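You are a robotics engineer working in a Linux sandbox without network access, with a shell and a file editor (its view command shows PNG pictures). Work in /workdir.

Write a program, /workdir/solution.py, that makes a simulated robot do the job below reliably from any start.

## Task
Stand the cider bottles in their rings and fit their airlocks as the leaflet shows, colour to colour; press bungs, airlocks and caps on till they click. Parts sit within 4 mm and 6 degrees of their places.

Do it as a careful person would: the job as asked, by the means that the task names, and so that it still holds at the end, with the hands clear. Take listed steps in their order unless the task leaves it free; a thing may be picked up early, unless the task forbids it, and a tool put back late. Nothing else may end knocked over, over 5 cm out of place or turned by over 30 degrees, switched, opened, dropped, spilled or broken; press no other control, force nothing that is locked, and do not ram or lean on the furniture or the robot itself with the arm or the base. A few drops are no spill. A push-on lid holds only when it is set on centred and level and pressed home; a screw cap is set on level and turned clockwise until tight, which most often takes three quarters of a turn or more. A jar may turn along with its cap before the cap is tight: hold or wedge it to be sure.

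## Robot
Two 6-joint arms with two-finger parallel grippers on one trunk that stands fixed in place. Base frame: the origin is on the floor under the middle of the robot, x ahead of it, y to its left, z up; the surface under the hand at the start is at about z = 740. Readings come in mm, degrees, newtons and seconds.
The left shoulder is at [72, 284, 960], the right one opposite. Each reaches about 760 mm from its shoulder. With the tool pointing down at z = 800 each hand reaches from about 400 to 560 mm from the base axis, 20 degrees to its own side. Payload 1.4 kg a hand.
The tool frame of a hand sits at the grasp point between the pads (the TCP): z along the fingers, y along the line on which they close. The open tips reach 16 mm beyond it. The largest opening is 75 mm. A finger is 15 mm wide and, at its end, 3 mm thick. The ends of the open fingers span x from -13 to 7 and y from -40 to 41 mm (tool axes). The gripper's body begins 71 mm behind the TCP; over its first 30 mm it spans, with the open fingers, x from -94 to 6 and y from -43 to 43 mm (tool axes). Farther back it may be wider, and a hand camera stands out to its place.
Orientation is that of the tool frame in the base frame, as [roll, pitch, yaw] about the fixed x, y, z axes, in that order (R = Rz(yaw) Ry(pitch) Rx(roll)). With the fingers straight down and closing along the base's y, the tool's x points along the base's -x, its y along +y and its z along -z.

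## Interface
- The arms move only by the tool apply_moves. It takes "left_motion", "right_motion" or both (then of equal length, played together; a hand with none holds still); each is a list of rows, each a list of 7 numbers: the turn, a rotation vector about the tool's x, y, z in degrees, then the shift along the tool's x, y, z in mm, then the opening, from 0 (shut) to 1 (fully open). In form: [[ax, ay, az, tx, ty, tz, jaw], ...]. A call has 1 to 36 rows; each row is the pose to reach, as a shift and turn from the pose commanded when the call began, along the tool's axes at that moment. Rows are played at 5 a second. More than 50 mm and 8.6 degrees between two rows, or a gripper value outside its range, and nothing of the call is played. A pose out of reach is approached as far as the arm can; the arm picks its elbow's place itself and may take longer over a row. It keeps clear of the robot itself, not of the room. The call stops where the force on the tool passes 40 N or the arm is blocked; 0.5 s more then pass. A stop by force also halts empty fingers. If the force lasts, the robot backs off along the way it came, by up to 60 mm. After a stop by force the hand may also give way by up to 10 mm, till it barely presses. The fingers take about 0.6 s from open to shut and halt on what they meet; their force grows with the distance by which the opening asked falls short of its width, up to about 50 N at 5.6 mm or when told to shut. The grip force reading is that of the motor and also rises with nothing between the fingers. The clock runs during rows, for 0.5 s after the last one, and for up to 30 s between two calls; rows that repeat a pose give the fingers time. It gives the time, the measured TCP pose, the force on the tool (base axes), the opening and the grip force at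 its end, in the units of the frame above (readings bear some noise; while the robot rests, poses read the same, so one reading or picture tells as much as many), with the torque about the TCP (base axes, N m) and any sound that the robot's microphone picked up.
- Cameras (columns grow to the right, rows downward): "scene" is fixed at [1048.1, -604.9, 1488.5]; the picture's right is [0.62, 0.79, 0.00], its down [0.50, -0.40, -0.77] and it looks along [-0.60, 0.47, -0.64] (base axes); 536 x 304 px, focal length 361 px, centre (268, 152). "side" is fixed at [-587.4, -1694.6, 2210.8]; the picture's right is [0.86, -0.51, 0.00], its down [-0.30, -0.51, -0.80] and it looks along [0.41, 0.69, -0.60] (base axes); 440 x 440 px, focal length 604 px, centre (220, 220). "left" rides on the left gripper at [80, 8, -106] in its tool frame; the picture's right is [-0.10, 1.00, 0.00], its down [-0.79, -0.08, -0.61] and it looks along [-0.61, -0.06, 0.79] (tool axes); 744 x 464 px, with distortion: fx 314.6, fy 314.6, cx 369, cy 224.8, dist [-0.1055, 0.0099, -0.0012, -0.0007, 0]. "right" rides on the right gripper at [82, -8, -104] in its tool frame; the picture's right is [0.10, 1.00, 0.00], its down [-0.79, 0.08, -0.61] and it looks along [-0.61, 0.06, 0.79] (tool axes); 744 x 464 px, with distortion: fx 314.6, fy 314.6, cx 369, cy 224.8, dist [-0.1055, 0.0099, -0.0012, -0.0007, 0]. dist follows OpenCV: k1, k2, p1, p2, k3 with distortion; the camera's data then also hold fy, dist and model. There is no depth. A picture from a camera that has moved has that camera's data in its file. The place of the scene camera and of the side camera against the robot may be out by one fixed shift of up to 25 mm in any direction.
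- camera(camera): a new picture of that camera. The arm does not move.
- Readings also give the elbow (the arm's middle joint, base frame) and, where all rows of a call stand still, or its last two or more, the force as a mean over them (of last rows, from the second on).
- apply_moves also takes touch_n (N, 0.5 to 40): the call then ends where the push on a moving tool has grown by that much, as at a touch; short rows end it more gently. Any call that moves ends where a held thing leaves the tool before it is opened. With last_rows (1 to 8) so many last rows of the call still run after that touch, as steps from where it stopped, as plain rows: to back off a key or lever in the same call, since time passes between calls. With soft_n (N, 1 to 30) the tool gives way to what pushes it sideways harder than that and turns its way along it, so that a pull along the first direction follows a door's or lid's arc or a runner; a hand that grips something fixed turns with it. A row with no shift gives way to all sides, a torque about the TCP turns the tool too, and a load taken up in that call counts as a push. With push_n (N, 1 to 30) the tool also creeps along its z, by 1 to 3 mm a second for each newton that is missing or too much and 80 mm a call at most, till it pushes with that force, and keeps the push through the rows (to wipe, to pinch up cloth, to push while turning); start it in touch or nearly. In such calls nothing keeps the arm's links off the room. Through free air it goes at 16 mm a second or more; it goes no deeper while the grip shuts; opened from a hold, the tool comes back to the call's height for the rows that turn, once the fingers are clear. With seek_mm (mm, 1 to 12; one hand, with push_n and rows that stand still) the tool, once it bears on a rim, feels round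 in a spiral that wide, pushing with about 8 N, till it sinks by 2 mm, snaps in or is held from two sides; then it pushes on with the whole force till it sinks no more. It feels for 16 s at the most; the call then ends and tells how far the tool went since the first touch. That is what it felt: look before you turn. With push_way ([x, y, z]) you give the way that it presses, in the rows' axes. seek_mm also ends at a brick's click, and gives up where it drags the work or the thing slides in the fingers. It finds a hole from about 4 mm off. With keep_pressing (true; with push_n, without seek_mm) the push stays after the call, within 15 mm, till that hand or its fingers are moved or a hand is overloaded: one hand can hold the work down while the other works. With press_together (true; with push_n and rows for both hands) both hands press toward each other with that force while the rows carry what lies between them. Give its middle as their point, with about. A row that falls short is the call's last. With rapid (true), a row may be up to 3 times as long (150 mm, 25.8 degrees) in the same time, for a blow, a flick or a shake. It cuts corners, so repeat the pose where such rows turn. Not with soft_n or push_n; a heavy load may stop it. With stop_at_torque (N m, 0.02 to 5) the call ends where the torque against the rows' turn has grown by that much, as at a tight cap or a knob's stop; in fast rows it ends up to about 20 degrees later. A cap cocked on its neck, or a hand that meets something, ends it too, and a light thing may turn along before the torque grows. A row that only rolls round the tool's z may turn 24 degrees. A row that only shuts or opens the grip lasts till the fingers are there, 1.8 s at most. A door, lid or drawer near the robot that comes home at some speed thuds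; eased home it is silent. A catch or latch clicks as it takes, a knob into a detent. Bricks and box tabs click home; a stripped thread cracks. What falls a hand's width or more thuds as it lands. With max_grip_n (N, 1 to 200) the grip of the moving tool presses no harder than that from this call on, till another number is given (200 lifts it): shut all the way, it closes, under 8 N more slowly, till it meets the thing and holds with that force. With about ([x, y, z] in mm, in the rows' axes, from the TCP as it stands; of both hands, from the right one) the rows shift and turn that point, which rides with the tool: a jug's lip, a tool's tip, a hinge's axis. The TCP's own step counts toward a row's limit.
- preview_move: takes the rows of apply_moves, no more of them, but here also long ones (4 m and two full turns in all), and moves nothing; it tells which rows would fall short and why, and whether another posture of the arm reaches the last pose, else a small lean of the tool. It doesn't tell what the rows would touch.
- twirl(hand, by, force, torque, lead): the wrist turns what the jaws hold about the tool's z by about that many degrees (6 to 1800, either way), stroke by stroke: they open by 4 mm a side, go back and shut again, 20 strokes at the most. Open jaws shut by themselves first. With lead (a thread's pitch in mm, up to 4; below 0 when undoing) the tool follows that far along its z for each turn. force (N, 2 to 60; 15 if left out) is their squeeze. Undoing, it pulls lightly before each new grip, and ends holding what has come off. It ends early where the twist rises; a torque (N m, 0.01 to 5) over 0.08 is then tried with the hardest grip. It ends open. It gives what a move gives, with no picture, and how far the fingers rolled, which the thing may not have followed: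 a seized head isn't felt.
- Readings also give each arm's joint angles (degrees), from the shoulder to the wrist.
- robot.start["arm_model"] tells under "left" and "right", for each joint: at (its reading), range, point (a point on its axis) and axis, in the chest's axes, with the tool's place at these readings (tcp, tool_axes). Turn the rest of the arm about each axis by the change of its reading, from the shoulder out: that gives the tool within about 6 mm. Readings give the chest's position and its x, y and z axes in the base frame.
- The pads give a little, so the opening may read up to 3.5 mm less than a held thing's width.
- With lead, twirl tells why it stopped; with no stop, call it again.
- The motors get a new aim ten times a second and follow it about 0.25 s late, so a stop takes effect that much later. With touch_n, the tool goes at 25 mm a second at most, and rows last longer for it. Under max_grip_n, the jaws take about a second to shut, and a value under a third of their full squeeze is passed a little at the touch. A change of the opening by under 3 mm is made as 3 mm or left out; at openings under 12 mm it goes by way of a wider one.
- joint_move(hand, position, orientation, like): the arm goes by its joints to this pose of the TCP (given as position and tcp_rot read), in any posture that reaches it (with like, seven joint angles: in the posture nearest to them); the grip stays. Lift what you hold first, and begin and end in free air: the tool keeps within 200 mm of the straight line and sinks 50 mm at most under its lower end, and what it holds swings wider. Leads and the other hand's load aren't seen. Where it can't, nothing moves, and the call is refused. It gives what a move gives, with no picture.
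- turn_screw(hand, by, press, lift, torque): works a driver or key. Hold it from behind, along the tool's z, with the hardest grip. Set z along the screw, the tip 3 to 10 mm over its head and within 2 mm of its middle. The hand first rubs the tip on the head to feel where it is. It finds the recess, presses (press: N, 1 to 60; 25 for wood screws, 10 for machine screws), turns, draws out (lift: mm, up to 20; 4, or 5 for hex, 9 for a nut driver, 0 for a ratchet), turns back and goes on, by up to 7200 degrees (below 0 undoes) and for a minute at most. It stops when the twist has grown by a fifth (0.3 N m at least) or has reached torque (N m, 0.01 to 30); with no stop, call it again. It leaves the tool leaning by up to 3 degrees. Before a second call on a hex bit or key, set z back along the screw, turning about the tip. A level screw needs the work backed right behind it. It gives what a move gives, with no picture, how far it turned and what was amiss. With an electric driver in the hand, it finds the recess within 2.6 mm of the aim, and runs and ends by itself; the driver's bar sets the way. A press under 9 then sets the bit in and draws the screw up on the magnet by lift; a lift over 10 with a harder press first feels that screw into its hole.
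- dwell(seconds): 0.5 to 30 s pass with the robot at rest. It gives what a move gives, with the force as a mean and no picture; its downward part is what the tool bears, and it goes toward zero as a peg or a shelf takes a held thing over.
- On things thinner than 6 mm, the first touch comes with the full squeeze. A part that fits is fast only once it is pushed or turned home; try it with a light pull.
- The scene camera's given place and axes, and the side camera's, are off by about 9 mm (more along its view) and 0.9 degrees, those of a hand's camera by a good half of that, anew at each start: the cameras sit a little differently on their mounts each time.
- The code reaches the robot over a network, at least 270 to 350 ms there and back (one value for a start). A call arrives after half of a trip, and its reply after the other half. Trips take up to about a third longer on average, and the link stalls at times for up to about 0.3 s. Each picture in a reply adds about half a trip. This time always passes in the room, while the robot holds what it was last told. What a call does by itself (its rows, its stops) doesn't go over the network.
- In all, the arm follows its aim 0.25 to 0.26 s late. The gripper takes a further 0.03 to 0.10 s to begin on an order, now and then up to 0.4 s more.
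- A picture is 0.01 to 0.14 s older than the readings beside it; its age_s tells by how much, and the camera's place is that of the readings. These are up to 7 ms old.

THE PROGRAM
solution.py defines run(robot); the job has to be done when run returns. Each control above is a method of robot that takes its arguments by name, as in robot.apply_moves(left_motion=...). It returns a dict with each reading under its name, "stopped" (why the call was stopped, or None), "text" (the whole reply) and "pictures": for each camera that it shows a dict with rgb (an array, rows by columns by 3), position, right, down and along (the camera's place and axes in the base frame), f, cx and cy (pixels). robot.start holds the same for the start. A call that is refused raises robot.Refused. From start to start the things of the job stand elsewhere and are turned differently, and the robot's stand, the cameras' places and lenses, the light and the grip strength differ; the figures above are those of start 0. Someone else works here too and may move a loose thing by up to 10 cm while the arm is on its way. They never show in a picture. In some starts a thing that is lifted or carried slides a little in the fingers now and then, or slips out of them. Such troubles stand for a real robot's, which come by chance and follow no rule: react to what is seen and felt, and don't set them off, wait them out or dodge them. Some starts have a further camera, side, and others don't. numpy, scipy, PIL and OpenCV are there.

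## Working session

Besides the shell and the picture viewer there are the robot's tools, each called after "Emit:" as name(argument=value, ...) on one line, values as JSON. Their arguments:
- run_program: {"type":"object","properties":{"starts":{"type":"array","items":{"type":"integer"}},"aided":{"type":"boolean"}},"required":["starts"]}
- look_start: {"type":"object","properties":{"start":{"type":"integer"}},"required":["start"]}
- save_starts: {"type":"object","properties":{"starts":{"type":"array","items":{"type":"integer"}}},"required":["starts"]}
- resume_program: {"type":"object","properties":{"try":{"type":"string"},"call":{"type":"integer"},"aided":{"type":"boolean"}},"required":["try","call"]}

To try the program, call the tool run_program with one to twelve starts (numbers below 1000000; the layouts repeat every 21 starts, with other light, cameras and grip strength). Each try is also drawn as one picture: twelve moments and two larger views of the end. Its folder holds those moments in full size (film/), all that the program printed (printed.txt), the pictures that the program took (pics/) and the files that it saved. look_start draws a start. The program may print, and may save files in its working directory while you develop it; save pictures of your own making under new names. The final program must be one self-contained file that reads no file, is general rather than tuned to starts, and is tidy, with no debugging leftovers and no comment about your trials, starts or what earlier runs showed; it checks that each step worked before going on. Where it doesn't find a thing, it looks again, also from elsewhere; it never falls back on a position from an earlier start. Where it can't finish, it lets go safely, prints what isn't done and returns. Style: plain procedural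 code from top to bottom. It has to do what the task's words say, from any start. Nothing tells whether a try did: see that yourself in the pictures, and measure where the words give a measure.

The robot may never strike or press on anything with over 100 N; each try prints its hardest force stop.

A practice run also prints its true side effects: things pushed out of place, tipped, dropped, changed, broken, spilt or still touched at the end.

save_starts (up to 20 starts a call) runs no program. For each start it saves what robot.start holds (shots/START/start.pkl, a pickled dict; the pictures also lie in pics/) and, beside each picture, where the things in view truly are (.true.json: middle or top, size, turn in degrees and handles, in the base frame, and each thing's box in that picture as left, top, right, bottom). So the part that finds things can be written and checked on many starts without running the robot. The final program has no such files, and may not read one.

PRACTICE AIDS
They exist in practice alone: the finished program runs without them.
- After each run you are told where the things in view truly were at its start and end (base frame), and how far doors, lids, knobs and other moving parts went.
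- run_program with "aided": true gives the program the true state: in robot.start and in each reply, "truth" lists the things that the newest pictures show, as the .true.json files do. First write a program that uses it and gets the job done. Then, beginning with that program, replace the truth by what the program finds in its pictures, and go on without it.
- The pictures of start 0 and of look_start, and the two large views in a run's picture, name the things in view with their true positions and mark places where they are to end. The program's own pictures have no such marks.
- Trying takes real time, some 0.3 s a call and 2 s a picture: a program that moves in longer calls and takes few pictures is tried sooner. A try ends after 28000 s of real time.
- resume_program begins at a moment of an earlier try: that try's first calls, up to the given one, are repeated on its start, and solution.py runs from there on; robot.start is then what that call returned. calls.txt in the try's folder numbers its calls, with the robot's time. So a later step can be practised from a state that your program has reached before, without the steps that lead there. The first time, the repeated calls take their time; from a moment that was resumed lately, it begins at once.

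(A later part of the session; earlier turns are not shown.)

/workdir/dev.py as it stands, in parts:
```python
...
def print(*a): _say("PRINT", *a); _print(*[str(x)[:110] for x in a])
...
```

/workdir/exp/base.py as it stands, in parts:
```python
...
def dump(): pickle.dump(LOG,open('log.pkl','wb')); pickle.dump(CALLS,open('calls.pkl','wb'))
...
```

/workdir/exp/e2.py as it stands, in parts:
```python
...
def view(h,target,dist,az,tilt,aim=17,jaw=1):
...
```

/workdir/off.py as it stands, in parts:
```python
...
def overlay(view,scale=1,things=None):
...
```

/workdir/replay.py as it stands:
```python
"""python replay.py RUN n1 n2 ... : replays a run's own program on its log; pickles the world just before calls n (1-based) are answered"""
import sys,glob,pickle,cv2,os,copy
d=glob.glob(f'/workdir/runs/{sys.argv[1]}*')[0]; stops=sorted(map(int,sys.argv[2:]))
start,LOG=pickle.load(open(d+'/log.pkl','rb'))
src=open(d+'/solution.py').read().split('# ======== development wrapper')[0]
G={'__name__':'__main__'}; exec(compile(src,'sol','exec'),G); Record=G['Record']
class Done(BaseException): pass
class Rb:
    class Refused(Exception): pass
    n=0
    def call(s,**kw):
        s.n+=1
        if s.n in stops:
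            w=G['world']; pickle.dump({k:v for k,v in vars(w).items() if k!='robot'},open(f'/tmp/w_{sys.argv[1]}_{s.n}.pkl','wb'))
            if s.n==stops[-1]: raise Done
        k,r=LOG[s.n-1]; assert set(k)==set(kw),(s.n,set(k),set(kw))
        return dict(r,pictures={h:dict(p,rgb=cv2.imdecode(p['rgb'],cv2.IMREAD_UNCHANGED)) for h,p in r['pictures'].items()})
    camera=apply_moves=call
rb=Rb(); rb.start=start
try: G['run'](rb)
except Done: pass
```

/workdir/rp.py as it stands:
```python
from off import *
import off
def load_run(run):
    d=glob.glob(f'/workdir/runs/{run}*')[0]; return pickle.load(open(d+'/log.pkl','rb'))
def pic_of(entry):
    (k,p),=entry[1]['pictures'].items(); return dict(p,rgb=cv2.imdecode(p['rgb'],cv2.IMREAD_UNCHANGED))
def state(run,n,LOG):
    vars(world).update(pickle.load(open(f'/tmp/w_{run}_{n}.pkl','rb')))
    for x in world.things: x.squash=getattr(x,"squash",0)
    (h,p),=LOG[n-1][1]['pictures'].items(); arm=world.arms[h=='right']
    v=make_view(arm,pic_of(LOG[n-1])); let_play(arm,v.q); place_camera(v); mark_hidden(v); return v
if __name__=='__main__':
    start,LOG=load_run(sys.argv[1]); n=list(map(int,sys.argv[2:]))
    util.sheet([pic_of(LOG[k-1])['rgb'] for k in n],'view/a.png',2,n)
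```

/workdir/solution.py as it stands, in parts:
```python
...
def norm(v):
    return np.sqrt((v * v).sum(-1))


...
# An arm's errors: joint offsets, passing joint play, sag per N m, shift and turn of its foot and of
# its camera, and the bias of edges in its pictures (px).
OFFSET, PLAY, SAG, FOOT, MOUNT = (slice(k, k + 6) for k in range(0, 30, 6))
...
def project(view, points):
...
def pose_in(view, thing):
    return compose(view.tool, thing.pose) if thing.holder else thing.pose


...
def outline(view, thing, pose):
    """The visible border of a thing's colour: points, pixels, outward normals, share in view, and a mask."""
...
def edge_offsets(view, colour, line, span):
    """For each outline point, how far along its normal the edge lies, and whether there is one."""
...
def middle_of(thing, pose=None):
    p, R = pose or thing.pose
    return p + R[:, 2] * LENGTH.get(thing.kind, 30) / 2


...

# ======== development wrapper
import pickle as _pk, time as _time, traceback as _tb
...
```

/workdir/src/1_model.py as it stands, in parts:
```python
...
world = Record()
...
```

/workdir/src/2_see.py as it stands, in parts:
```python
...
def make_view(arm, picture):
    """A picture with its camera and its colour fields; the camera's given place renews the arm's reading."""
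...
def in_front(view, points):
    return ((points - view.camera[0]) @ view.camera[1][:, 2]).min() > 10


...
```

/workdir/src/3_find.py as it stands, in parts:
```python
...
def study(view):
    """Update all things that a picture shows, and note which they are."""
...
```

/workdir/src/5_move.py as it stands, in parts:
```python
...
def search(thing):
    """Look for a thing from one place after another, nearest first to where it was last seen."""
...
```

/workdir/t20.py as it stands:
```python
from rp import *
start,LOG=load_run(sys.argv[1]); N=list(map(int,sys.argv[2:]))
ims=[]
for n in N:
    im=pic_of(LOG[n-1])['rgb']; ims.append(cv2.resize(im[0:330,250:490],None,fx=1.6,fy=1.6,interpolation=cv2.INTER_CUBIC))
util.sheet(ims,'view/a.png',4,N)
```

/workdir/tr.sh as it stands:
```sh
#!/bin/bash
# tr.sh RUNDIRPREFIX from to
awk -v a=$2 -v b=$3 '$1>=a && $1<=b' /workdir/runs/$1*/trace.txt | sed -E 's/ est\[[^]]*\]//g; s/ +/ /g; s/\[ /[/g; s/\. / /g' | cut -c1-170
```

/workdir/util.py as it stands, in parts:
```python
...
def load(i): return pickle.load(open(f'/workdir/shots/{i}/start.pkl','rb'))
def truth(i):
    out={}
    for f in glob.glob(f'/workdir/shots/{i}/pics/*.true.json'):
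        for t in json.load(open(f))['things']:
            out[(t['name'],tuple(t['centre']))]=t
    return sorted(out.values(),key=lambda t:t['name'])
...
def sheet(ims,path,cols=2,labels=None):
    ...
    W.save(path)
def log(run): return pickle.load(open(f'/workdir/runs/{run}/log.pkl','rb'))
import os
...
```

```bash
cd /workdir && cat > dips.py <<'E'
import glob,re,sys
for kind in ('bot','bun','air','flo','cap'):
    print('==',kind)
    for d in sorted(glob.glob(f'runs/{sys.argv[1]}_*')):
        out=[];cur=None
        for l in open(d+'/trace.txt'):
            m=re.search(r'pick (\w+)-(\w)\s+\[\s*(\S+)\s+(\S+)',l)
            if m: cur=m.group(1); tilt=m.group(4).rstrip('.')
            if ' insert ' in l and cur==kind: out.append(f' | t{tilt}:')
            m=re.search(r'dip (\w+) \[(.*)\]',l)
            if m and cur==kind: out.append(m.group(1)[0]+'('+','.join('%.0f'%float(x) for x in m.group(2).split())+')')
        if out and (kind!='bot' or 'F' in ''.join(out)): print(d[-3:],''.join(out)[:230].replace('-0','0'))
E
grep -m2 pick runs/025_start128/trace.txt; python dips.py 025
```

```text
 55  139.8 pick cap-b  [ 3. 24.  0.  0. 11. 40.  0.]
 71  182.4 pick flo-w  [-4. 16.  0.  0. 33. 22.  0.]
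== bot
129  | t36:T(0,0,-3) | t36:F(6,-4,0)F(3,-3,-1)F(2,-2,1)F(2,-1,-2)T(2,2,-3) | t36:T(-1,0,-5)
== bun
128  | t50:T(1,1,-3)T(0,0,-4) | t24:T(0,0,-5) | t28:T(0,0,-3)
129  | t16:T(0,0,-5) | t38:T(-1,0,-3)T(-1,0,-4) | t28:T(0,0,-6)
131  | t-20:T(0,0,-5) | t40:T(0,0,-4) | t16:T(0,0,-6)
132  | t24:T(1,-1,-5) | t36:T(0,-1,-7)
133  | t16:T(0,0,-4) | t56:T(0,0,-4) | t16:T(0,0,-3)
135  | t54:T(0,0,-5) | t38:T(0,0,-5) | t16:T(-1,0,-4)
136  | t44:T(0,0,-4) | t32:T(0,1,-5) | t24:T(1,0,-4)
137  | t50:T(1,0,-4) | t28:T(1,0,-5) | t24:T(0,0,-6)
== air
128  | t-16:T(0,0,-4) | t-8: | t-16:F(1,0,-1)F(2,0,0)F(0,0,-1)F(4,0,0)F(2,1,0)F(2,-2,-1)F(-1,1,-2)F(4,1,0) | t-16:T(0,-1,-3) | t-12:F(3,-1,0)T(0,1,-4)
129  | t-24:F(2,1,-1)F(2,1,-1)F(0,0,0)T(0,2,-2) | t-24:F(1,0,-2)F(1,-1,-2)F(0,0,-2)T(3,0,-5) | t-24:T(0,-1,-3)
131  | t-20:T(0,0,-6) | t-20:T(1,0,-4) | t-24:F(4,-1,1)T(2,-1,-2)
133  | t-24:T(2,1,-2) | t-20:F(2,0,-1)T(0,0,-4) | t-16:T(0,0,-5)
135  | t-24:F(4,-1,1)F(4,0,1)F(2,0,0)T(4,-2,-2) | t-24:T(0,-1,-4) | t-20:T(1,0,-2)
136  | t-24:T(0,0,-4) | t-20:T(0,1,-4) | t-20:T(1,0,-3)
137  | t-24:F(3,0,1)F(3,1,0)F(1,1,1)F(4,2,0)F(2,2,0)F(2,0,0)F(1,0,0)T(3,2,-3) | t-20:T(1,0,-3) | t-16:T(1,-1,-4)
== flo
128  | t24:T(0,-1,-6) | t24:T(0,0,-5)
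129  | t28:T(-1,0,-4)F(3,1,-1)F(0,0,0)F(6,-2,0)T(3,2,-2)F(3,-3,1)T(-5,0,-2)F(15,-2,1)
131  | t28:T(1,0,-6) | t20:T(0,0,-6)
133  | t46:T(1,0,-4)F(6,3,5)F(4,1,5)F(7,4,4)F(3,5,3)F(2,-1,1)T(-4,-2,-2)F(7,3,1) | t24:T(0,0,-6) | t42:T(-2,-1,-5) | t-12:T(-1,-1,-5)
135  | t28:T(0,1,-5) | t32:T(0,0,-6) | t38:T(0,1,-6)T(-3,2,-10)
136  | t24:T(0,-1,-5) | t20:T(-1,0,-5) | t20:T(0,0,-5)
137  | t50:T(0,-1,-5) | t38:T(0,0,-6) | t32:T(0,0,-5)
== cap
136  | t36:F(6,-2,0)F(5,-1,0)F(3,-1,0)F(6,-2,0)F(5,1,-1)F(5,-2,-1)F(3,-1,0)F(6,-2,0) | t24:F(5,1,0)F(2,-2,0)F(2,0,-1)T(3,-1,-4) | t24:F(2,1,0)F(4,0,-1)T(1,0,-3) | t40:F(3,2,0)F(2,0,0)F(2,1,0)T(1,1,-5) | t20:T(0,0,-5)
137  | t36:F(3,1,-1)T(2,0,-2) | t36:F(3,2,0)F(2,1,0)F(2,0,1)T(2,0,-6) | t40:T(-1,1,-5)
```

```bash
cd /workdir && (python replay.py 025_start128 421 431 >/dev/null & python replay.py 025_start137 $(grep -m1 -B1 "dip False" runs/025_start137/trace.txt | head -1 | awk '{print 0}') >/dev/null 2>&1 & sleep 0; wait) ; grep -m3 -B3 "dip False" runs/025_start137/trace.txt | grep look | cut -c1-200; cat > t29.py <<'E'
"""t29.py RUN:n ... overlays after the study of picture n"""
from rp import *
ims=[]
for a in sys.argv[1:]:
    run,n=a.split(':'); n=int(n); start,LOG=load_run(run); v=state(run,n,LOG); study(v)
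    im=overlay(v,3); ims.append(im[0:1150,780:1450].copy())
util.sheet(ims,'view/a.png',3)
E
```

```text
285  523.5    look air-g[0.72 n98 s2.0] est[519.6 -68.4 972.7] t1 err[-1.4 -0.4  1.7] t1 | bot-g[0.86 n69 s0.7] est[547.9 -54.4 833.1] t0 err[-2.1 -2.4  1.1] t0
287  525.8    look air-g[0.71 n97 s1.3] est[547.6 -54.8 976.1] t1 err[-0.4 -0.8  2.1] t2 | bot-g[0.91 n78 s0.9] est[547.8 -54.4 833.1] t0 err[-2.2 -2.4  1.1] t0
292  531.5    look air-g[0.74 n102 s0.8] est[548.2 -54.5 972.1] t0 err[-0.8 -0.5  2.1] t4 | bot-g[0.92 n94 s0.4] est[547.8 -54.4 833.1] t0 err[-3.2 -2.4  1.1] t0
298  538.0    look air-g[0.74 n100 s0.8] est[547.6 -54.2 971.7] t0 err[-1.4 -1.2  1.7] t5 | bot-g[0.90 n92 s0.4] est[547.8 -54.4 833.1] t0 err[-3.2 -2.4  1.1] t0
```

```bash
cd /workdir && python replay.py 025_start137 287 298 >/dev/null; python t29.py 025_start128:431 025_start137:287 025_start137:298
```

```text
(no output)
```

View /workdir/view/a.png

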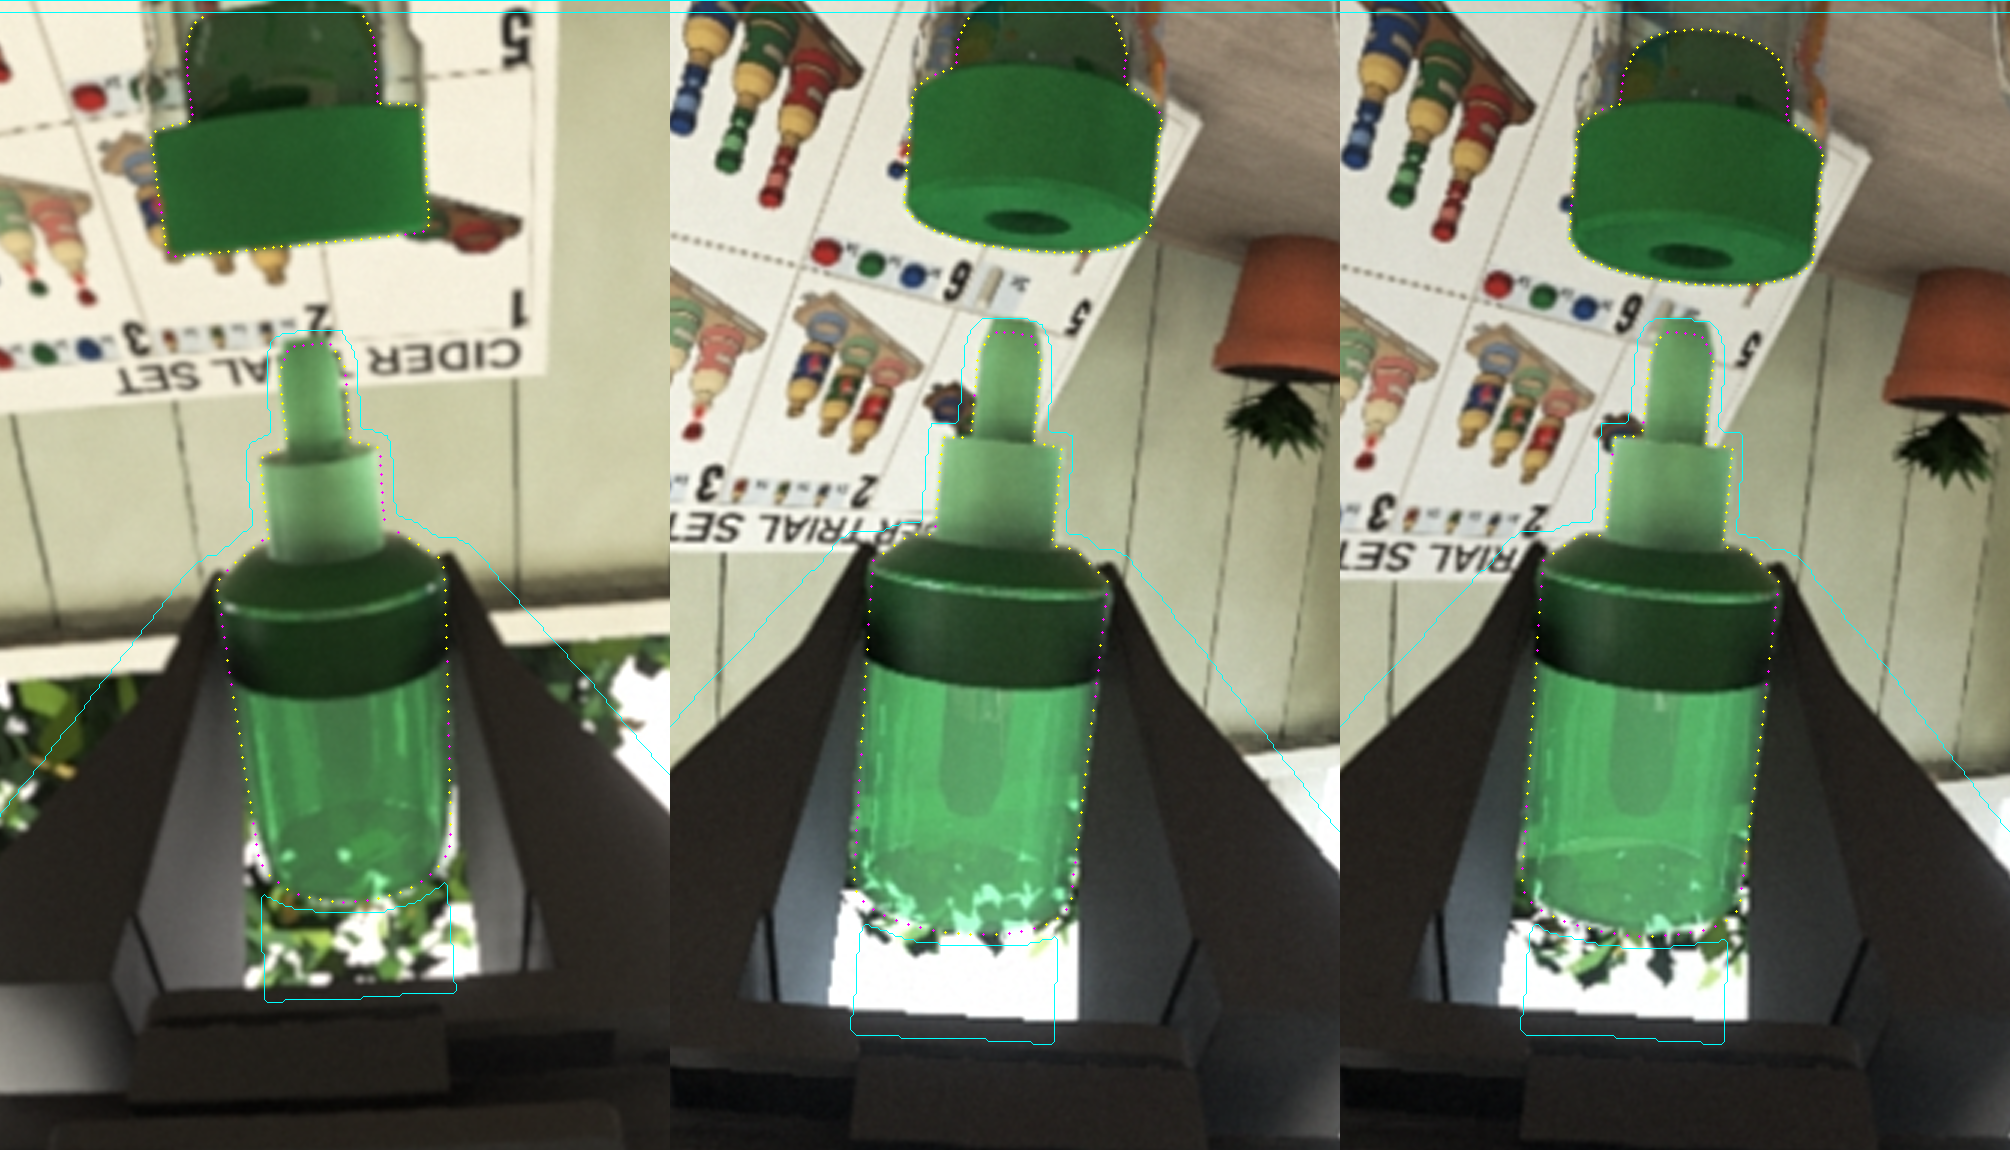

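```bash
cd /workdir && cat > shape1.py <<'E'
"""collect linearised shape systems while replaying a run"""
import sys,glob,pickle,cv2,numpy as np
d=glob.glob(f'/workdir/runs/{sys.argv[1]}*')[0]
start,LOG=pickle.load(open(d+'/log.pkl','rb'))
src=open(d+'/solution.py').read().split('# ======== development wrapper')[0]
G={'__name__':'__main__'}; exec(compile(src,'sol','exec'),G); globals().update({k:v for k,v in G.items() if k[0]!='_'})
class Done(BaseException): pass
class Rb:
    class Refused(Exception): pass
    n=0
    def call(s,**kw):
        s.n+=1
        if s.n>len(LOG): raise Done
        k,r=LOG[s.n-1]; assert set(k)==set(kw)
        return dict(r,pictures={h:dict(p,rgb=cv2.imdecode(p['rgb'],cv2.IMREAD_UNCHANGED)) for h,p in r['pictures'].items()})
    camera=apply_moves=call
OUT=[]; o_track=G['track']
def track(view,thing):
    m=o_track(view,thing)
    if m and thing.kind in('airlock','cap','float','bung','bottle') and rb.n>40:
        pose=pose_in(view,thing); dist=norm(middle_of(thing,pose)-view.camera[0])
        if dist<(330 if thing.kind=='bottle' else 210):
            line=outline(view,thing,pose)
            if len(line.points)>20 and line.share>0.5:
                off,found=edge_offsets(view,thing.colour,line,5)
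                slope=np.stack([((project(view,line.points+0.05*a)-line.pixels)*line.normals).sum(1)/0.05 for a in(X,Y,Z)],1)
                OUT.append(dict(n=rb.n,kind=thing.kind,colour=thing.colour,stack=list(thing.stack),held=bool(thing.holder),dist=dist,loc=(line.points-pose[0])@pose[1],slope=slope@pose[1],off=off,found=found,cam=(view.camera[0]-pose[0])@pose[1],squash=thing.squash))
    return m
G['track']=track; G['print']=lambda *a:None
rb=Rb(); rb.start=start
try: G['run'](rb)
except Done: pass
pickle.dump(OUT,open(f'/tmp/shape_{sys.argv[1]}.pkl','wb')); print(len(OUT))
E
(for s in 128 131 136; do python shape1.py 025_start$s; done) > o1 2>&1 & (for s in 135 137 133; do python shape1.py 025_start$s; done) > o2 2>&1; wait; cat o1 o2
cat > shape2.py <<'E'
import pickle,glob,numpy as np
np.set_printoptions(precision=2,suppress=True,linewidth=190)
D=[x for f in glob.glob('/tmp/shape_*.pkl') for x in pickle.load(open(f,'rb'))]
PROF={'airlock':[(0,3),(3,4.5),(15,4.5),(15,8.5),(29,8.5),(29,12),(33,17),(46,17),(82,16.8)],'cap':[(0,20),(12.5,20),(14,18.5)],'float':[(0,11),(42,11),(44,9.5)],'bung':[(0,10.3),(3,11.5),(12,11.5),(11.7,17),(25.3,17),(26,16.3)]}
for kind,prof in PROF.items():
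  for held in (False,True,None):
    P=np.array(prof,float); S=[]
    for x in D:
        if x['kind']!=kind or (held is not None and x['held']!=held) or (x['held'] and x['squash']>0): continue
        h=x['loc'][:,2]; r=np.hypot(*x['loc'][:,:2].T); q=np.c_[h,r]; a,b=P[:-1],P[1:]
        t=np.clip((((q[:,None]-a)*(b-a)).sum(2))/((b-a)**2).sum(1),0,1); k=np.linalg.norm(q[:,None]-a-t[...,None]*(b-a),axis=2).argmin(1); i=np.arange(len(k))
        W=np.zeros((len(k),len(P))); W[i,k]=1-t[i,k]; W[i,k+1]=t[i,k]
        rad=(x['loc'][:,:2]*x['slope'][:,:2]).sum(1)/np.maximum(r,1e-6)
        Js=np.c_[W*x['slope'][:,2:],W*rad[:,None],np.ones(len(k))]
        Jp=np.c_[x['slope'],np.radians(np.cross(x['loc']-[0,0,P[-1,0]/2],x['slope']))[:,:2],np.ones(len(k))]
        S.append([Js[x['found']],Jp[x['found']],x['off'][x['found']],np.ones(x['found'].sum())])
    if not S: continue
    pr=np.diag(1/np.array([2,2,2,3,3,.2])**2)
    for it in range(8):
        H=np.diag(np.r_[np.ones(2*len(P))*30,10.]); g=np.zeros(len(H)); H[len(P)-1,len(P)-1]=H[0,0]=1e6 if 0 else 30
        c=np.zeros(len(H)); c[0]=1; c[len(P)-1]=-1; H+=1e6*np.outer(c,c)
        for Js,Jp,o,w in S:
            w4=w*4; K=np.linalg.inv(Jp.T@(Jp*w4[:,None])+pr); B=Js.T@(Jp*w4[:,None])
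            H+=Js.T@(Js*w4[:,None])-B@K@B.T; g+=Js.T@(w4*o)-B@K@(Jp.T@(w4*o))
        s=np.linalg.solve(H,g); res=[]
        for e in S:
            Js,Jp,o,w=e; w4=w*4; p=np.linalg.solve(Jp.T@(Jp*w4[:,None])+pr,Jp.T@(w4*(o-Js@s))); rr=o-Js@s-Jp@p; e[3]=1/(1+(rr/(3,2,1.5,1,.7,.6,.6,.6)[it])**2); res+=list(rr)
    n=len(P); print(kind,held,len(S),'med %.2f'%np.median(np.abs(res)),'bias %.2f'%s[-1],[(round(a,1),round(b,2)) for a,b in zip((P[:,0]+s[:n]-s[0]).tolist(),(P[:,1]+s[n:2*n]).tolist())])
E
python shape2.py; python - <<'E'
import util
print([(t['name'],t['size']) for t in util.truth(3) if t['name'][:3] in('red','air')])
E
```

```text
255
196
322
234
254
232
airlock False 108 med 0.20 bias 0.31 [(0.0, 2.78), (3.8, 4.21), (15.8, 4.33), (16.4, 8.43), (29.8, 8.52), (30.2, 11.85), (34.4, 16.96), (46.8, 16.95), (82.0, 16.84)]
airlock True 130 med 0.33 bias -0.20 [(0.0, 2.82), (4.1, 4.32), (15.9, 4.4), (16.2, 8.39), (29.9, 8.35), (30.3, 12.04), (34.5, 17.49), (46.8, 17.06), (82.0, 16.92)]
airlock None 238 med 0.27 bias 0.23 [(0.0, 2.72), (4.0, 4.19), (15.8, 4.28), (16.3, 8.35), (29.8, 8.29), (30.4, 11.99), (34.5, 17.17), (46.7, 16.95), (82.0, 16.82)]
cap False 44 med 0.11 bias 0.18 [(0.0, 19.72), (12.7, 19.93), (14.0, 18.76)]
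cap True 54 med 0.17 bias 0.02 [(0.0, 19.99), (12.2, 20.11), (14.0, 18.75)]
cap None 98 med 0.14 bias 0.06 [(0.0, 19.9), (12.5, 20.05), (14.0, 18.71)]
float False 94 med 0.11 bias 0.05 [(0.0, 11.23), (42.0, 11.16), (44.0, 9.66)]
float True 94 med 0.26 bias 0.36 [(0.0, 11.29), (41.5, 10.82), (44.0, 9.77)]
float None 188 med 0.17 bias 0.20 [(0.0, 11.23), (42.0, 11.01), (44.0, 9.6)]
bung False 67 med 0.11 bias 0.09 [(0.0, 10.34), (3.3, 11.72), (12.1, 11.94), (12.0, 16.9), (25.2, 16.91), (26.0, 16.1)]
bung None 67 med 0.11 bias 0.09 [(0.0, 10.34), (3.3, 11.72), (12.1, 11.94), (12.0, 16.9), (25.2, 16.91), (26.0, 16.1)]
[('airlock float', [22.0, 22.0, 44.0]), ('airlock float', [22.0, 22.0, 44.0]), ('airlock float', [22.0, 22.0, 44.0]), ('red airlock', [34.0, 34.0, 82.0]), ('red airlock cap', [40.0, 40.0, 14.0]), ('red bung', [34.0, 34.0, 26.0]), ('red trial bottle', [66.0, 66.0, 145.0])]
```

```bash
cd /workdir && grep -h -A4 "dip True \[ *0.[5-9] *0.[5-9] *-3\|dip True" runs/025_start128/trace.txt | sed -E 's/ est\[[^]]*\]//g; s/ +/ /g' | grep -A2 -B1 "bun-" | head -12 | cut -c1-150; grep -h -A3 "pick cap" runs/025_start13[67]/trace.txt >/dev/null; grep -h -B0 "set_jaws w3[6-9]\|set_jaws w40" runs/025_start13[67]/trace.txt | head -8; ./tr.sh 025_start135 572 589; python t20.py 025_start135 579 581 587 588; cp view/a.png view/b.png; python t20.py 025_start133 641 643 646 618;  python -c "
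import cv2,numpy as np; cv2.imwrite('view/a.png',np.vstack([cv2.imread('view/b.png'),cv2.imread('view/a.png')]))"
```

```text
167 340.8 look bot-g[0.89 n70 s1.7] t0 err[ 4.1 -1.1 0.3] t0
167 340.8 pick bun-r [-39. 50. 0. 0. 20. 34. 0.]
--
189 380.5 dip True [ 1.3 0.6 -2.9]
191 382.3 look bun-r[0.66 n35 s1.0] t3 err[ 2.8 -2.4 -2.2] t4 | bot-r UNSEEN[none] t1 err[ 1.6 -1.7 -0.6] t3
193 384.3 look bun-r[0.64 n47 s0.9] t0 err[ 3.9 -0.5 -0.7] t1 | bot-r UNSEEN[none] t1 err[ 4.6 -1.7 1.4] t0
194 386.3 settle miss[-0.2 -0.5 -0.2] trim[-0.1 -0. 0.2 -0.5 -0.1 0.1]
195 387.5 dip True [-0.3 -0. -4.3]
197 389.1 look bun-r[0.78 n46 s0.9] t0 err[ 4.5 -1.4 -1.5] t2 | bot-r[0.90 n44 s0.8] t1 err[ 5. -1.6 0.5] t1
198 391.5 set_jaws w50.9 f0.2
199 393.3 press bun-r left 
202 397.9 look bun-r[1.00 n71 s0.6] t0 err[ 4.1 -1. -0.2] t0 | bot-r[0.98 n46 s2.1] t1 err[ 4.7 -1.4 1.5] t0
374  702.0    set_jaws w36.7 f0.0
--
483  894.3    set_jaws w40.9 f0.0
--
493  914.4    set_jaws w38.6 f15.4
--
561 1015.2    set_jaws w38.6 f15.4
--
572 1082.4 dip True [0.5 1 -5.5]
574 1084.4 look flo-w[0.72 n65 s4.1] t23 err[6.4 -1.4 15.8] t3 | bot-b[0.93 n111 s1.4] t0 err[0.6 2.3 1.9] t0
576 1087.3 look flo-w[0.54 n49 s2.2] t2 err[0.6 2.6 18.9] t20 | bot-b[0.83 n86 s1.9] t0 err[0.7 2.2 0.9] t0
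582 1094.5 settle miss[0.8 -0.8 2.5] trim[0.2 0 0.1 2.5 0.3 -0.4]
583 1095.8 dip True [-2.9 1.6 -10.2]
585 1097.6 look flo-w[0.57 n29 s0.9] t2 err[3.7 -0 19.4] t11 | bot-b[0.84 n98 s0.9] t0 err[1.1 0.8 0.9] t1
586 1103.4 set_jaws w40.8 f0.1
588 1105.5 look bot-b[0.89 n115 s4.3] t0 err[0.6 2.2 1.9] t0
588 1105.5 shows_float False [[78.0, 114.0, 182.0], [88.0, 125.0, 189.0]]
588 1105.5 PRINT white float: it is not in its cup
588 1105.5 recover 
589 1107.7 search flo-w Traceback (most recent call last):
  File "/workdir/t20.py", line 5, in <module>
    im=pic_of(LOG[n-1])['rgb']; ims.append(cv2.resize(im[0:330,250:490],None,fx=1.6,fy=1.6,interpolation=cv2.INTER_CUBIC))
       ~~~~~~^^^^^^^^^^
  File "/workdir/rp.py", line 6, in pic_of
    (k,p),=entry[1]['pictures'].items(); return dict(p,rgb=cv2.imdecode(p['rgb'],cv2.IMREAD_UNCHANGED))
    ^^^^^^
ValueError: not enough values to unpack (expected 1, got 0)
Traceback (most recent call last):
  File "/workdir/t20.py", line 5, in <module>
    im=pic_of(LOG[n-1])['rgb']; ims.append(cv2.resize(im[0:330,250:490],None,fx=1.6,fy=1.6,interpolation=cv2.INTER_CUBIC))
       ~~~~~~^^^^^^^^^^
  File "/workdir/rp.py", line 6, in pic_of
    (k,p),=entry[1]['pictures'].items(); return dict(p,rgb=cv2.imdecode(p['rgb'],cv2.IMREAD_UNCHANGED))
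    ^^^^^^
ValueError: not enough values to unpack (expected 1, got 0)
```

```bash
cd /workdir && cat > t20.py <<'E'
"""t20.py RUN:n ... cropped hand pictures (the last picture at or before call n)"""
from rp import *
ims=[];N=[];logs={}
for a in sys.argv[1:]:
    run,n=a.split(':'); n=int(n); LOG=logs.setdefault(run,None) or load_run(run)[1]; logs[run]=LOG
    while not LOG[n-1][1]['pictures']: n-=1
    im=pic_of(LOG[n-1])['rgb']; ims.append(cv2.resize(im[0:330,250:490],None,fx=1.3,fy=1.3,interpolation=cv2.INTER_CUBIC)); N.append(n)
util.sheet(ims,'view/a.png',min(5,len(ims)),N)
E
python t20.py 025_start135:588 025_start133:646 025_start133:618 025_start128:191 025_start128:193; ./tr.sh 025_start133 636 646
```

```text
636 1186.9 look flo-w[0.93 n84 s1.0] t2 err[-0.6 1.9 2.5] t1 | bot-b[0.87 n47 s0.6] t0 err[-0.2 1.3 2 ] t0
640 1192.3 settle miss[-0.7 -0.5 -0.2] trim[-0.3 -1.5 0.2 0.4 0.2 -0.4]
641 1193.6 dip True [-1.4 -1.2 -5 ]
643 1195.9 look flo-w[0.93 n38 s0.9] t2 err[-0 2.2 1.3] t2 | bot-b[0.87 n82 s1.8] t0 err[-0.3 1.2 2 ] t0
644 1198.3 set_jaws w40.8 f0.1
646 1200.2 look bot-b[0.92 n56 s0.7] t0 err[-0.3 1.1 2 ] t0
646 1200.2 shows_float False [[89.0, 126.0, 184.0], [75.0, 107.0, 161.0]]
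646 1200.2 PRINT white float: it is not in its cup
646 1200.2 recover 
646 1200.2 search flo-w 
```

View /workdir/view/a.png

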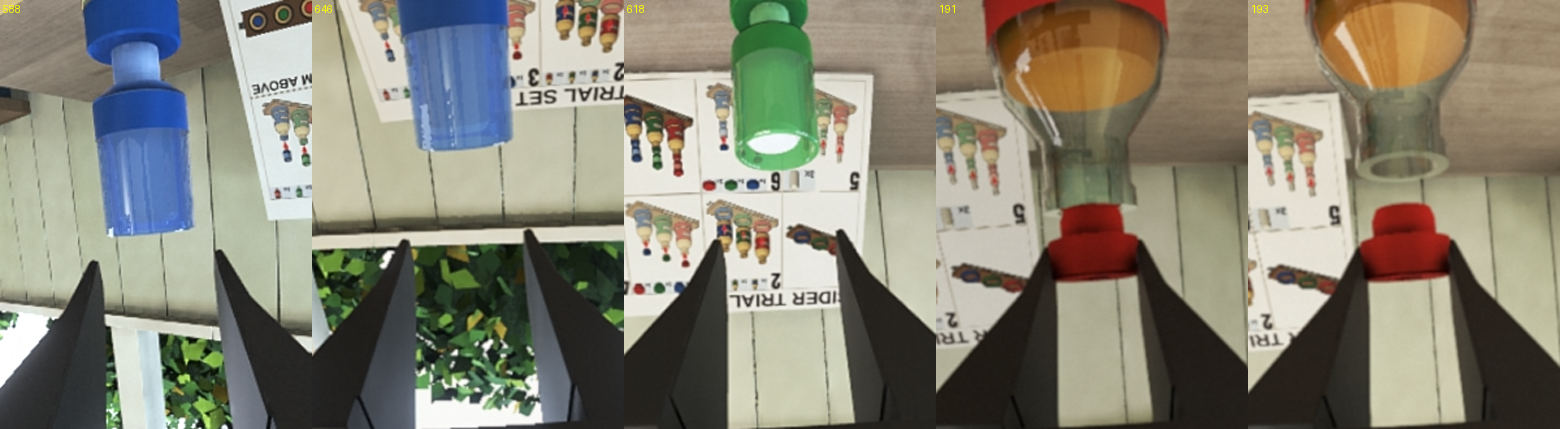

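```bash
cd /workdir && python replay.py 025_start128 52 >/dev/null; python replay.py 025_start131 515 >/dev/null; grep -n "locate flo\|pick" runs/025_start128/trace.txt | head -8 | cut -c1-150; cat > t30.py <<'E'
"""t30.py RUN state_n x y z from to: crops round a point in all pictures from..to"""
from rp import *
run=sys.argv[1]; start,LOG=load_run(run); vars(world).update(pickle.load(open(f'/tmp/w_{run}_{sys.argv[2]}.pkl','rb')))
P=np.array(list(map(float,sys.argv[3:6]))); ims=[];N=[]
for n in range(int(sys.argv[6]),int(sys.argv[7])+1):
    if LOG[n-1][1]['pictures']:
        (h,p),=LOG[n-1][1]['pictures'].items(); v=make_view(world.arms[h=='right'],pic_of(LOG[n-1])); u=project(v,P); d=norm(P-v.camera[0])
        if in_front(v,P[None]) and 0<u[0]<744 and 0<u[1]<464 and d<520:
            r=int(60*314/d); im=cv2.getRectSubPix(v.lens['rgb'],(2*r,2*r),tuple(u.tolist())); ims.append(cv2.resize(im,(200,200),interpolation=cv2.INTER_CUBIC)); N.append(f'{n} {d:.0f}')
util.sheet(ims[:24],'view/a.png',8,N[:24])
E
python t30.py 025_start128 52 710 194 762 1 52; cp view/a.png view/b.png; python t30.py 025_start131 515 685 -133 751 149 582; python -c "
import cv2,numpy as np; cv2.imwrite('view/a.png',np.vstack([cv2.imread('view/b.png'),cv2.imread('view/a.png')]))"
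```

```text
12: 37   74.6    locate flo-w True  est[417.  121.1 762.4] t0 err[ 2.  -0.9  0.4] t0
13: 37   74.6    locate flo-w True  est[589.1 266.1 762. ] t0 err[ 4.1 -2.9 -0. ] t0
14: 37   74.6    locate flo-w False  true[[710.0, 194.0, 762.0], [415.0, 122.0, 762.0], [585.0, 269.0, 762.0]]
15: 46  112.4    locate flo-w False  true[[710.0, 194.0, 762.0], [415.0, 122.0, 762.0], [585.0, 269.0, 762.0]]
16: 55  139.8    locate flo-w False  true[[710.0, 194.0, 762.0], [415.0, 122.0, 762.0], [585.0, 269.0, 762.0]]
17: 55  139.8 pick cap-b  [ 3. 24.  0.  0. 11. 40.  0.]
28: 71  182.4 pick flo-w  [-4. 16.  0.  0. 33. 22.  0.]
42: 88  220.7 pick bot-r  [ 24.  42.   0.   0. 132.  34.   0.]
```

View /workdir/view/a.png

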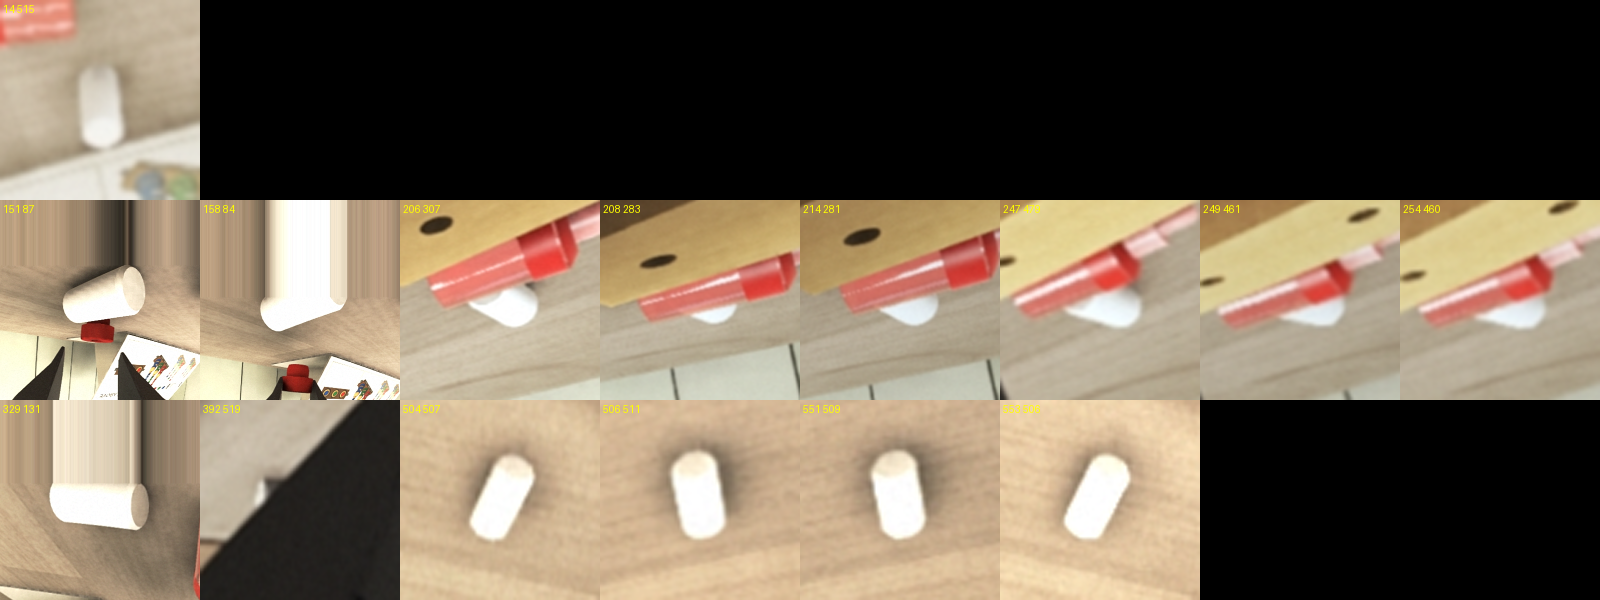

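```bash
cd /workdir && ./tr.sh 025_start135 471 505 | grep -v PRINT | cut -c1-90 | head -24;  python t20.py 025_start135:462 025_start135:479 025_start135:486 025_start135:488 025_start131:514 025_start131:578 025_start131:580 025_start135:709 025_start135:711 025_start129:591
```

```text
471 882.4 look flo-w[0.91 n82 s1.2] t90 err[-1.8 0.4 -0.9] t88
471 882.4 recover 
471 882.4 put_down right 
472 882.4 look flo-w[0.93 n84 s1.2] t89 err[-1.7 0.5 -0.9] t88
476 901.9 look flo-w[0.87 n78 s1.5] t3 err[-1.1 2.5 -1 ] t2
480 907.1 settle miss[0.1 0 -0.3] trim[0.2 0.1 -0.1 -2.7 0.3 -0.6]
482 910.4 set_jaws w40.8 f0.0
483 912.3 pick flo-w [68 38 0 0 33 22 0.]
487 924.0 look flo-w[1.00 n69 s2.2] t1 err[2.7 1.2 0.2] t0
489 926.7 look flo-w[0.91 n73 s2.3] t0 err[2.9 -0.3 0.2] t0
492 930.9 settle miss[-0.1 -0 -0.6] trim[0.3 -1.4 2 -3.1 -1 0.5]
493 933.7 set_jaws w20.7 f15.4
494 936.0 put_down right 
495 936.0 look flo-w[0.97 n87 s1.9] t2 err[2.4 0.4 -0.6] t0
499 950.8 look flo-w[0.93 n84 s1.4] t2 err[-0.5 2.3 -0.3] t0
502 955.0 settle miss[-0.1 -1.2 -1.1] trim[0.3 -0.5 0.6 -2.9 0.2 -0.2]
504 958.2 set_jaws w40.8 f0.0
505 960.1 pick flo-w [-29 28 0 0 33 22 0.]
```

View /workdir/view/a.png

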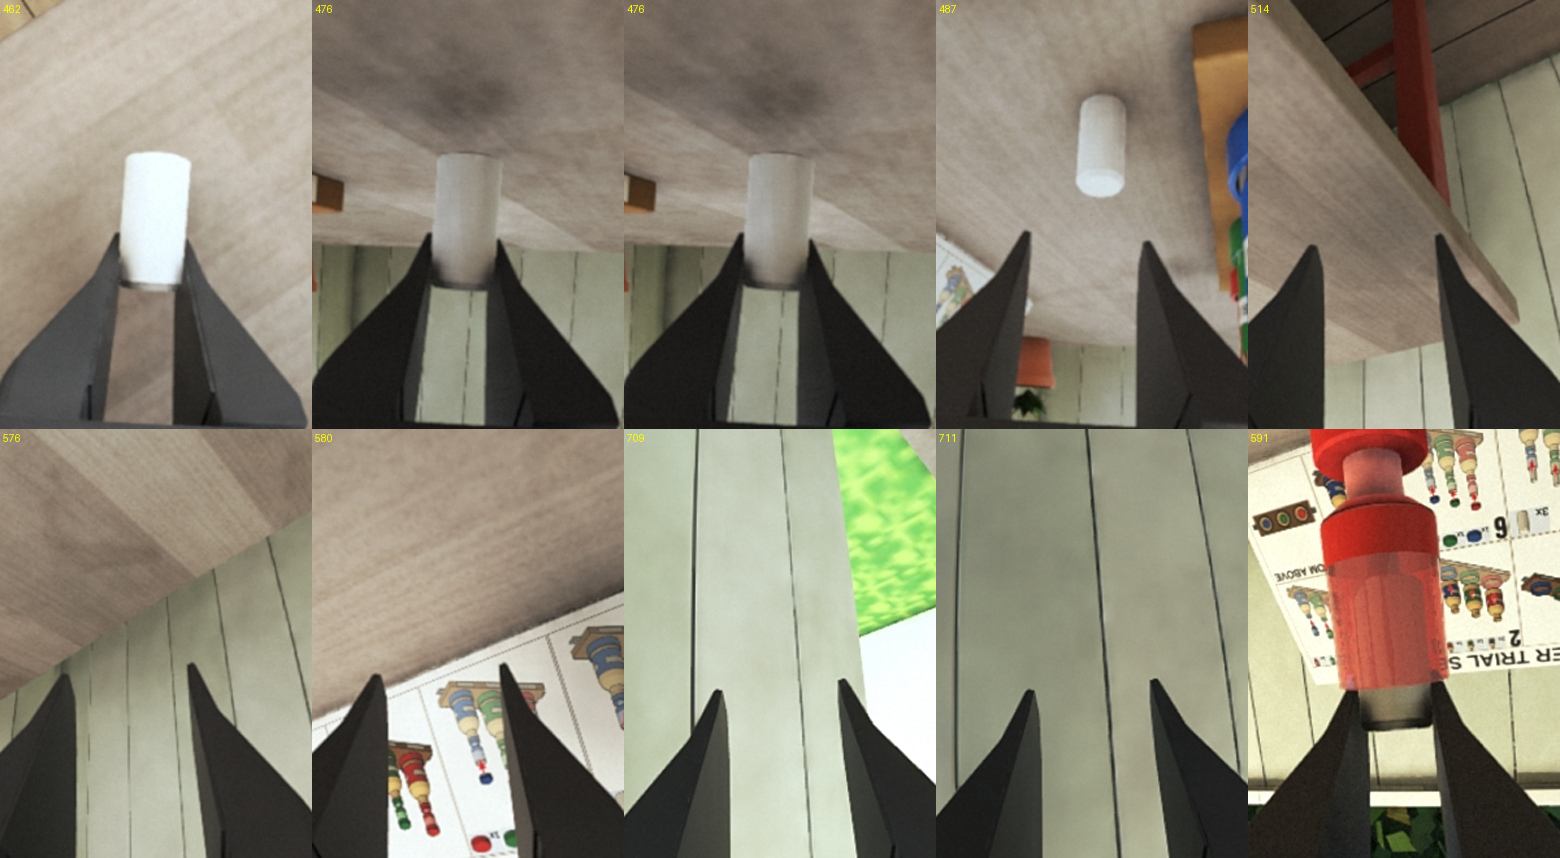

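```bash
cd /workdir && ./tr.sh 025_start136 632 672 | grep -v settle| cut -c1-135| sed -E 's/^ ?([0-9]+) [0-9.]+ /\1 /' | head -22; python t20.py 025_start136:638 025_start136:641 025_start136:646 025_start136:500 025_start136:509
```

```text
632 look cap-r[0.93 n63 s0.6] t0 err[2.1 1.5 0.4] t0 | bot-r[0.96 n89 s1.5] t0 err[1.9 0.8 0.8] t0
635 dip False [4 0.5 -0.6]
637 look cap-r[0.90 n61 s0.8] t1 err[2.2 0.8 0 ] t1 | bot-r[0.95 n87 s0.7] t0 err[2 0.8 0.8] t0
639 dip True [0.6 0 -3.2]
641 look cap-r[0.88 n58 s4.2] t16 err[3.1 1.5 -1.1] t16 | bot-r[0.93 n84 s1.4] t0 err[2 0.7 -0.2] t0
642 set_jaws w59.1 f0.0
643 press cap-r left 
646 look cap-r UNSEEN[0.99 n80 s7.9] t0 err[2.6 1.5 -4.7] t15 | bot-r[0.87 n66 s1.0] t0 err[2.1 0.7 0.8] t0
646 find_askew True t15 err[1.1 0.8 0.3] t15
646 PRINT red cap: it sits askew
646 recover 
647 pick cap-r [21 40 0 0 11 40 0.]
649 look cap-r[1.00 n58 s0.5] t15 err[1.1 1 0 ] t15
651 look cap-r[1.00 n63 s0.8] t15 err[1.5 1.1 -0 ] t15
654 set_jaws w38.9 f13.2
655 insert left bot-r 
656 look cap-r[0.94 n85 s0.9] t15 err[2.3 1.1 0.1] t15
658 look cap-r[0.94 n66 s0.3] t0 err[1.6 0.9 -0 ] t0 | bot-r[0.93 n103 s1.0] t0 err[2.1 0.8 0.8] t0
660 look cap-r[0.88 n58 s0.5] t1 err[2.7 1.2 0.2] t0 | bot-r[0.95 n88 s0.6] t0 err[2.1 0.7 0.8] t0
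663 dip False [3.3 2.4 -0.2]
665 look cap-r[0.91 n63 s1.5] t1 err[3.2 1 0.5] t1 | bot-r[0.96 n91 s1.0] t0 err[2.2 0.6 0.7] t0
667 dip False [1.5 0.5 -0.4]
```

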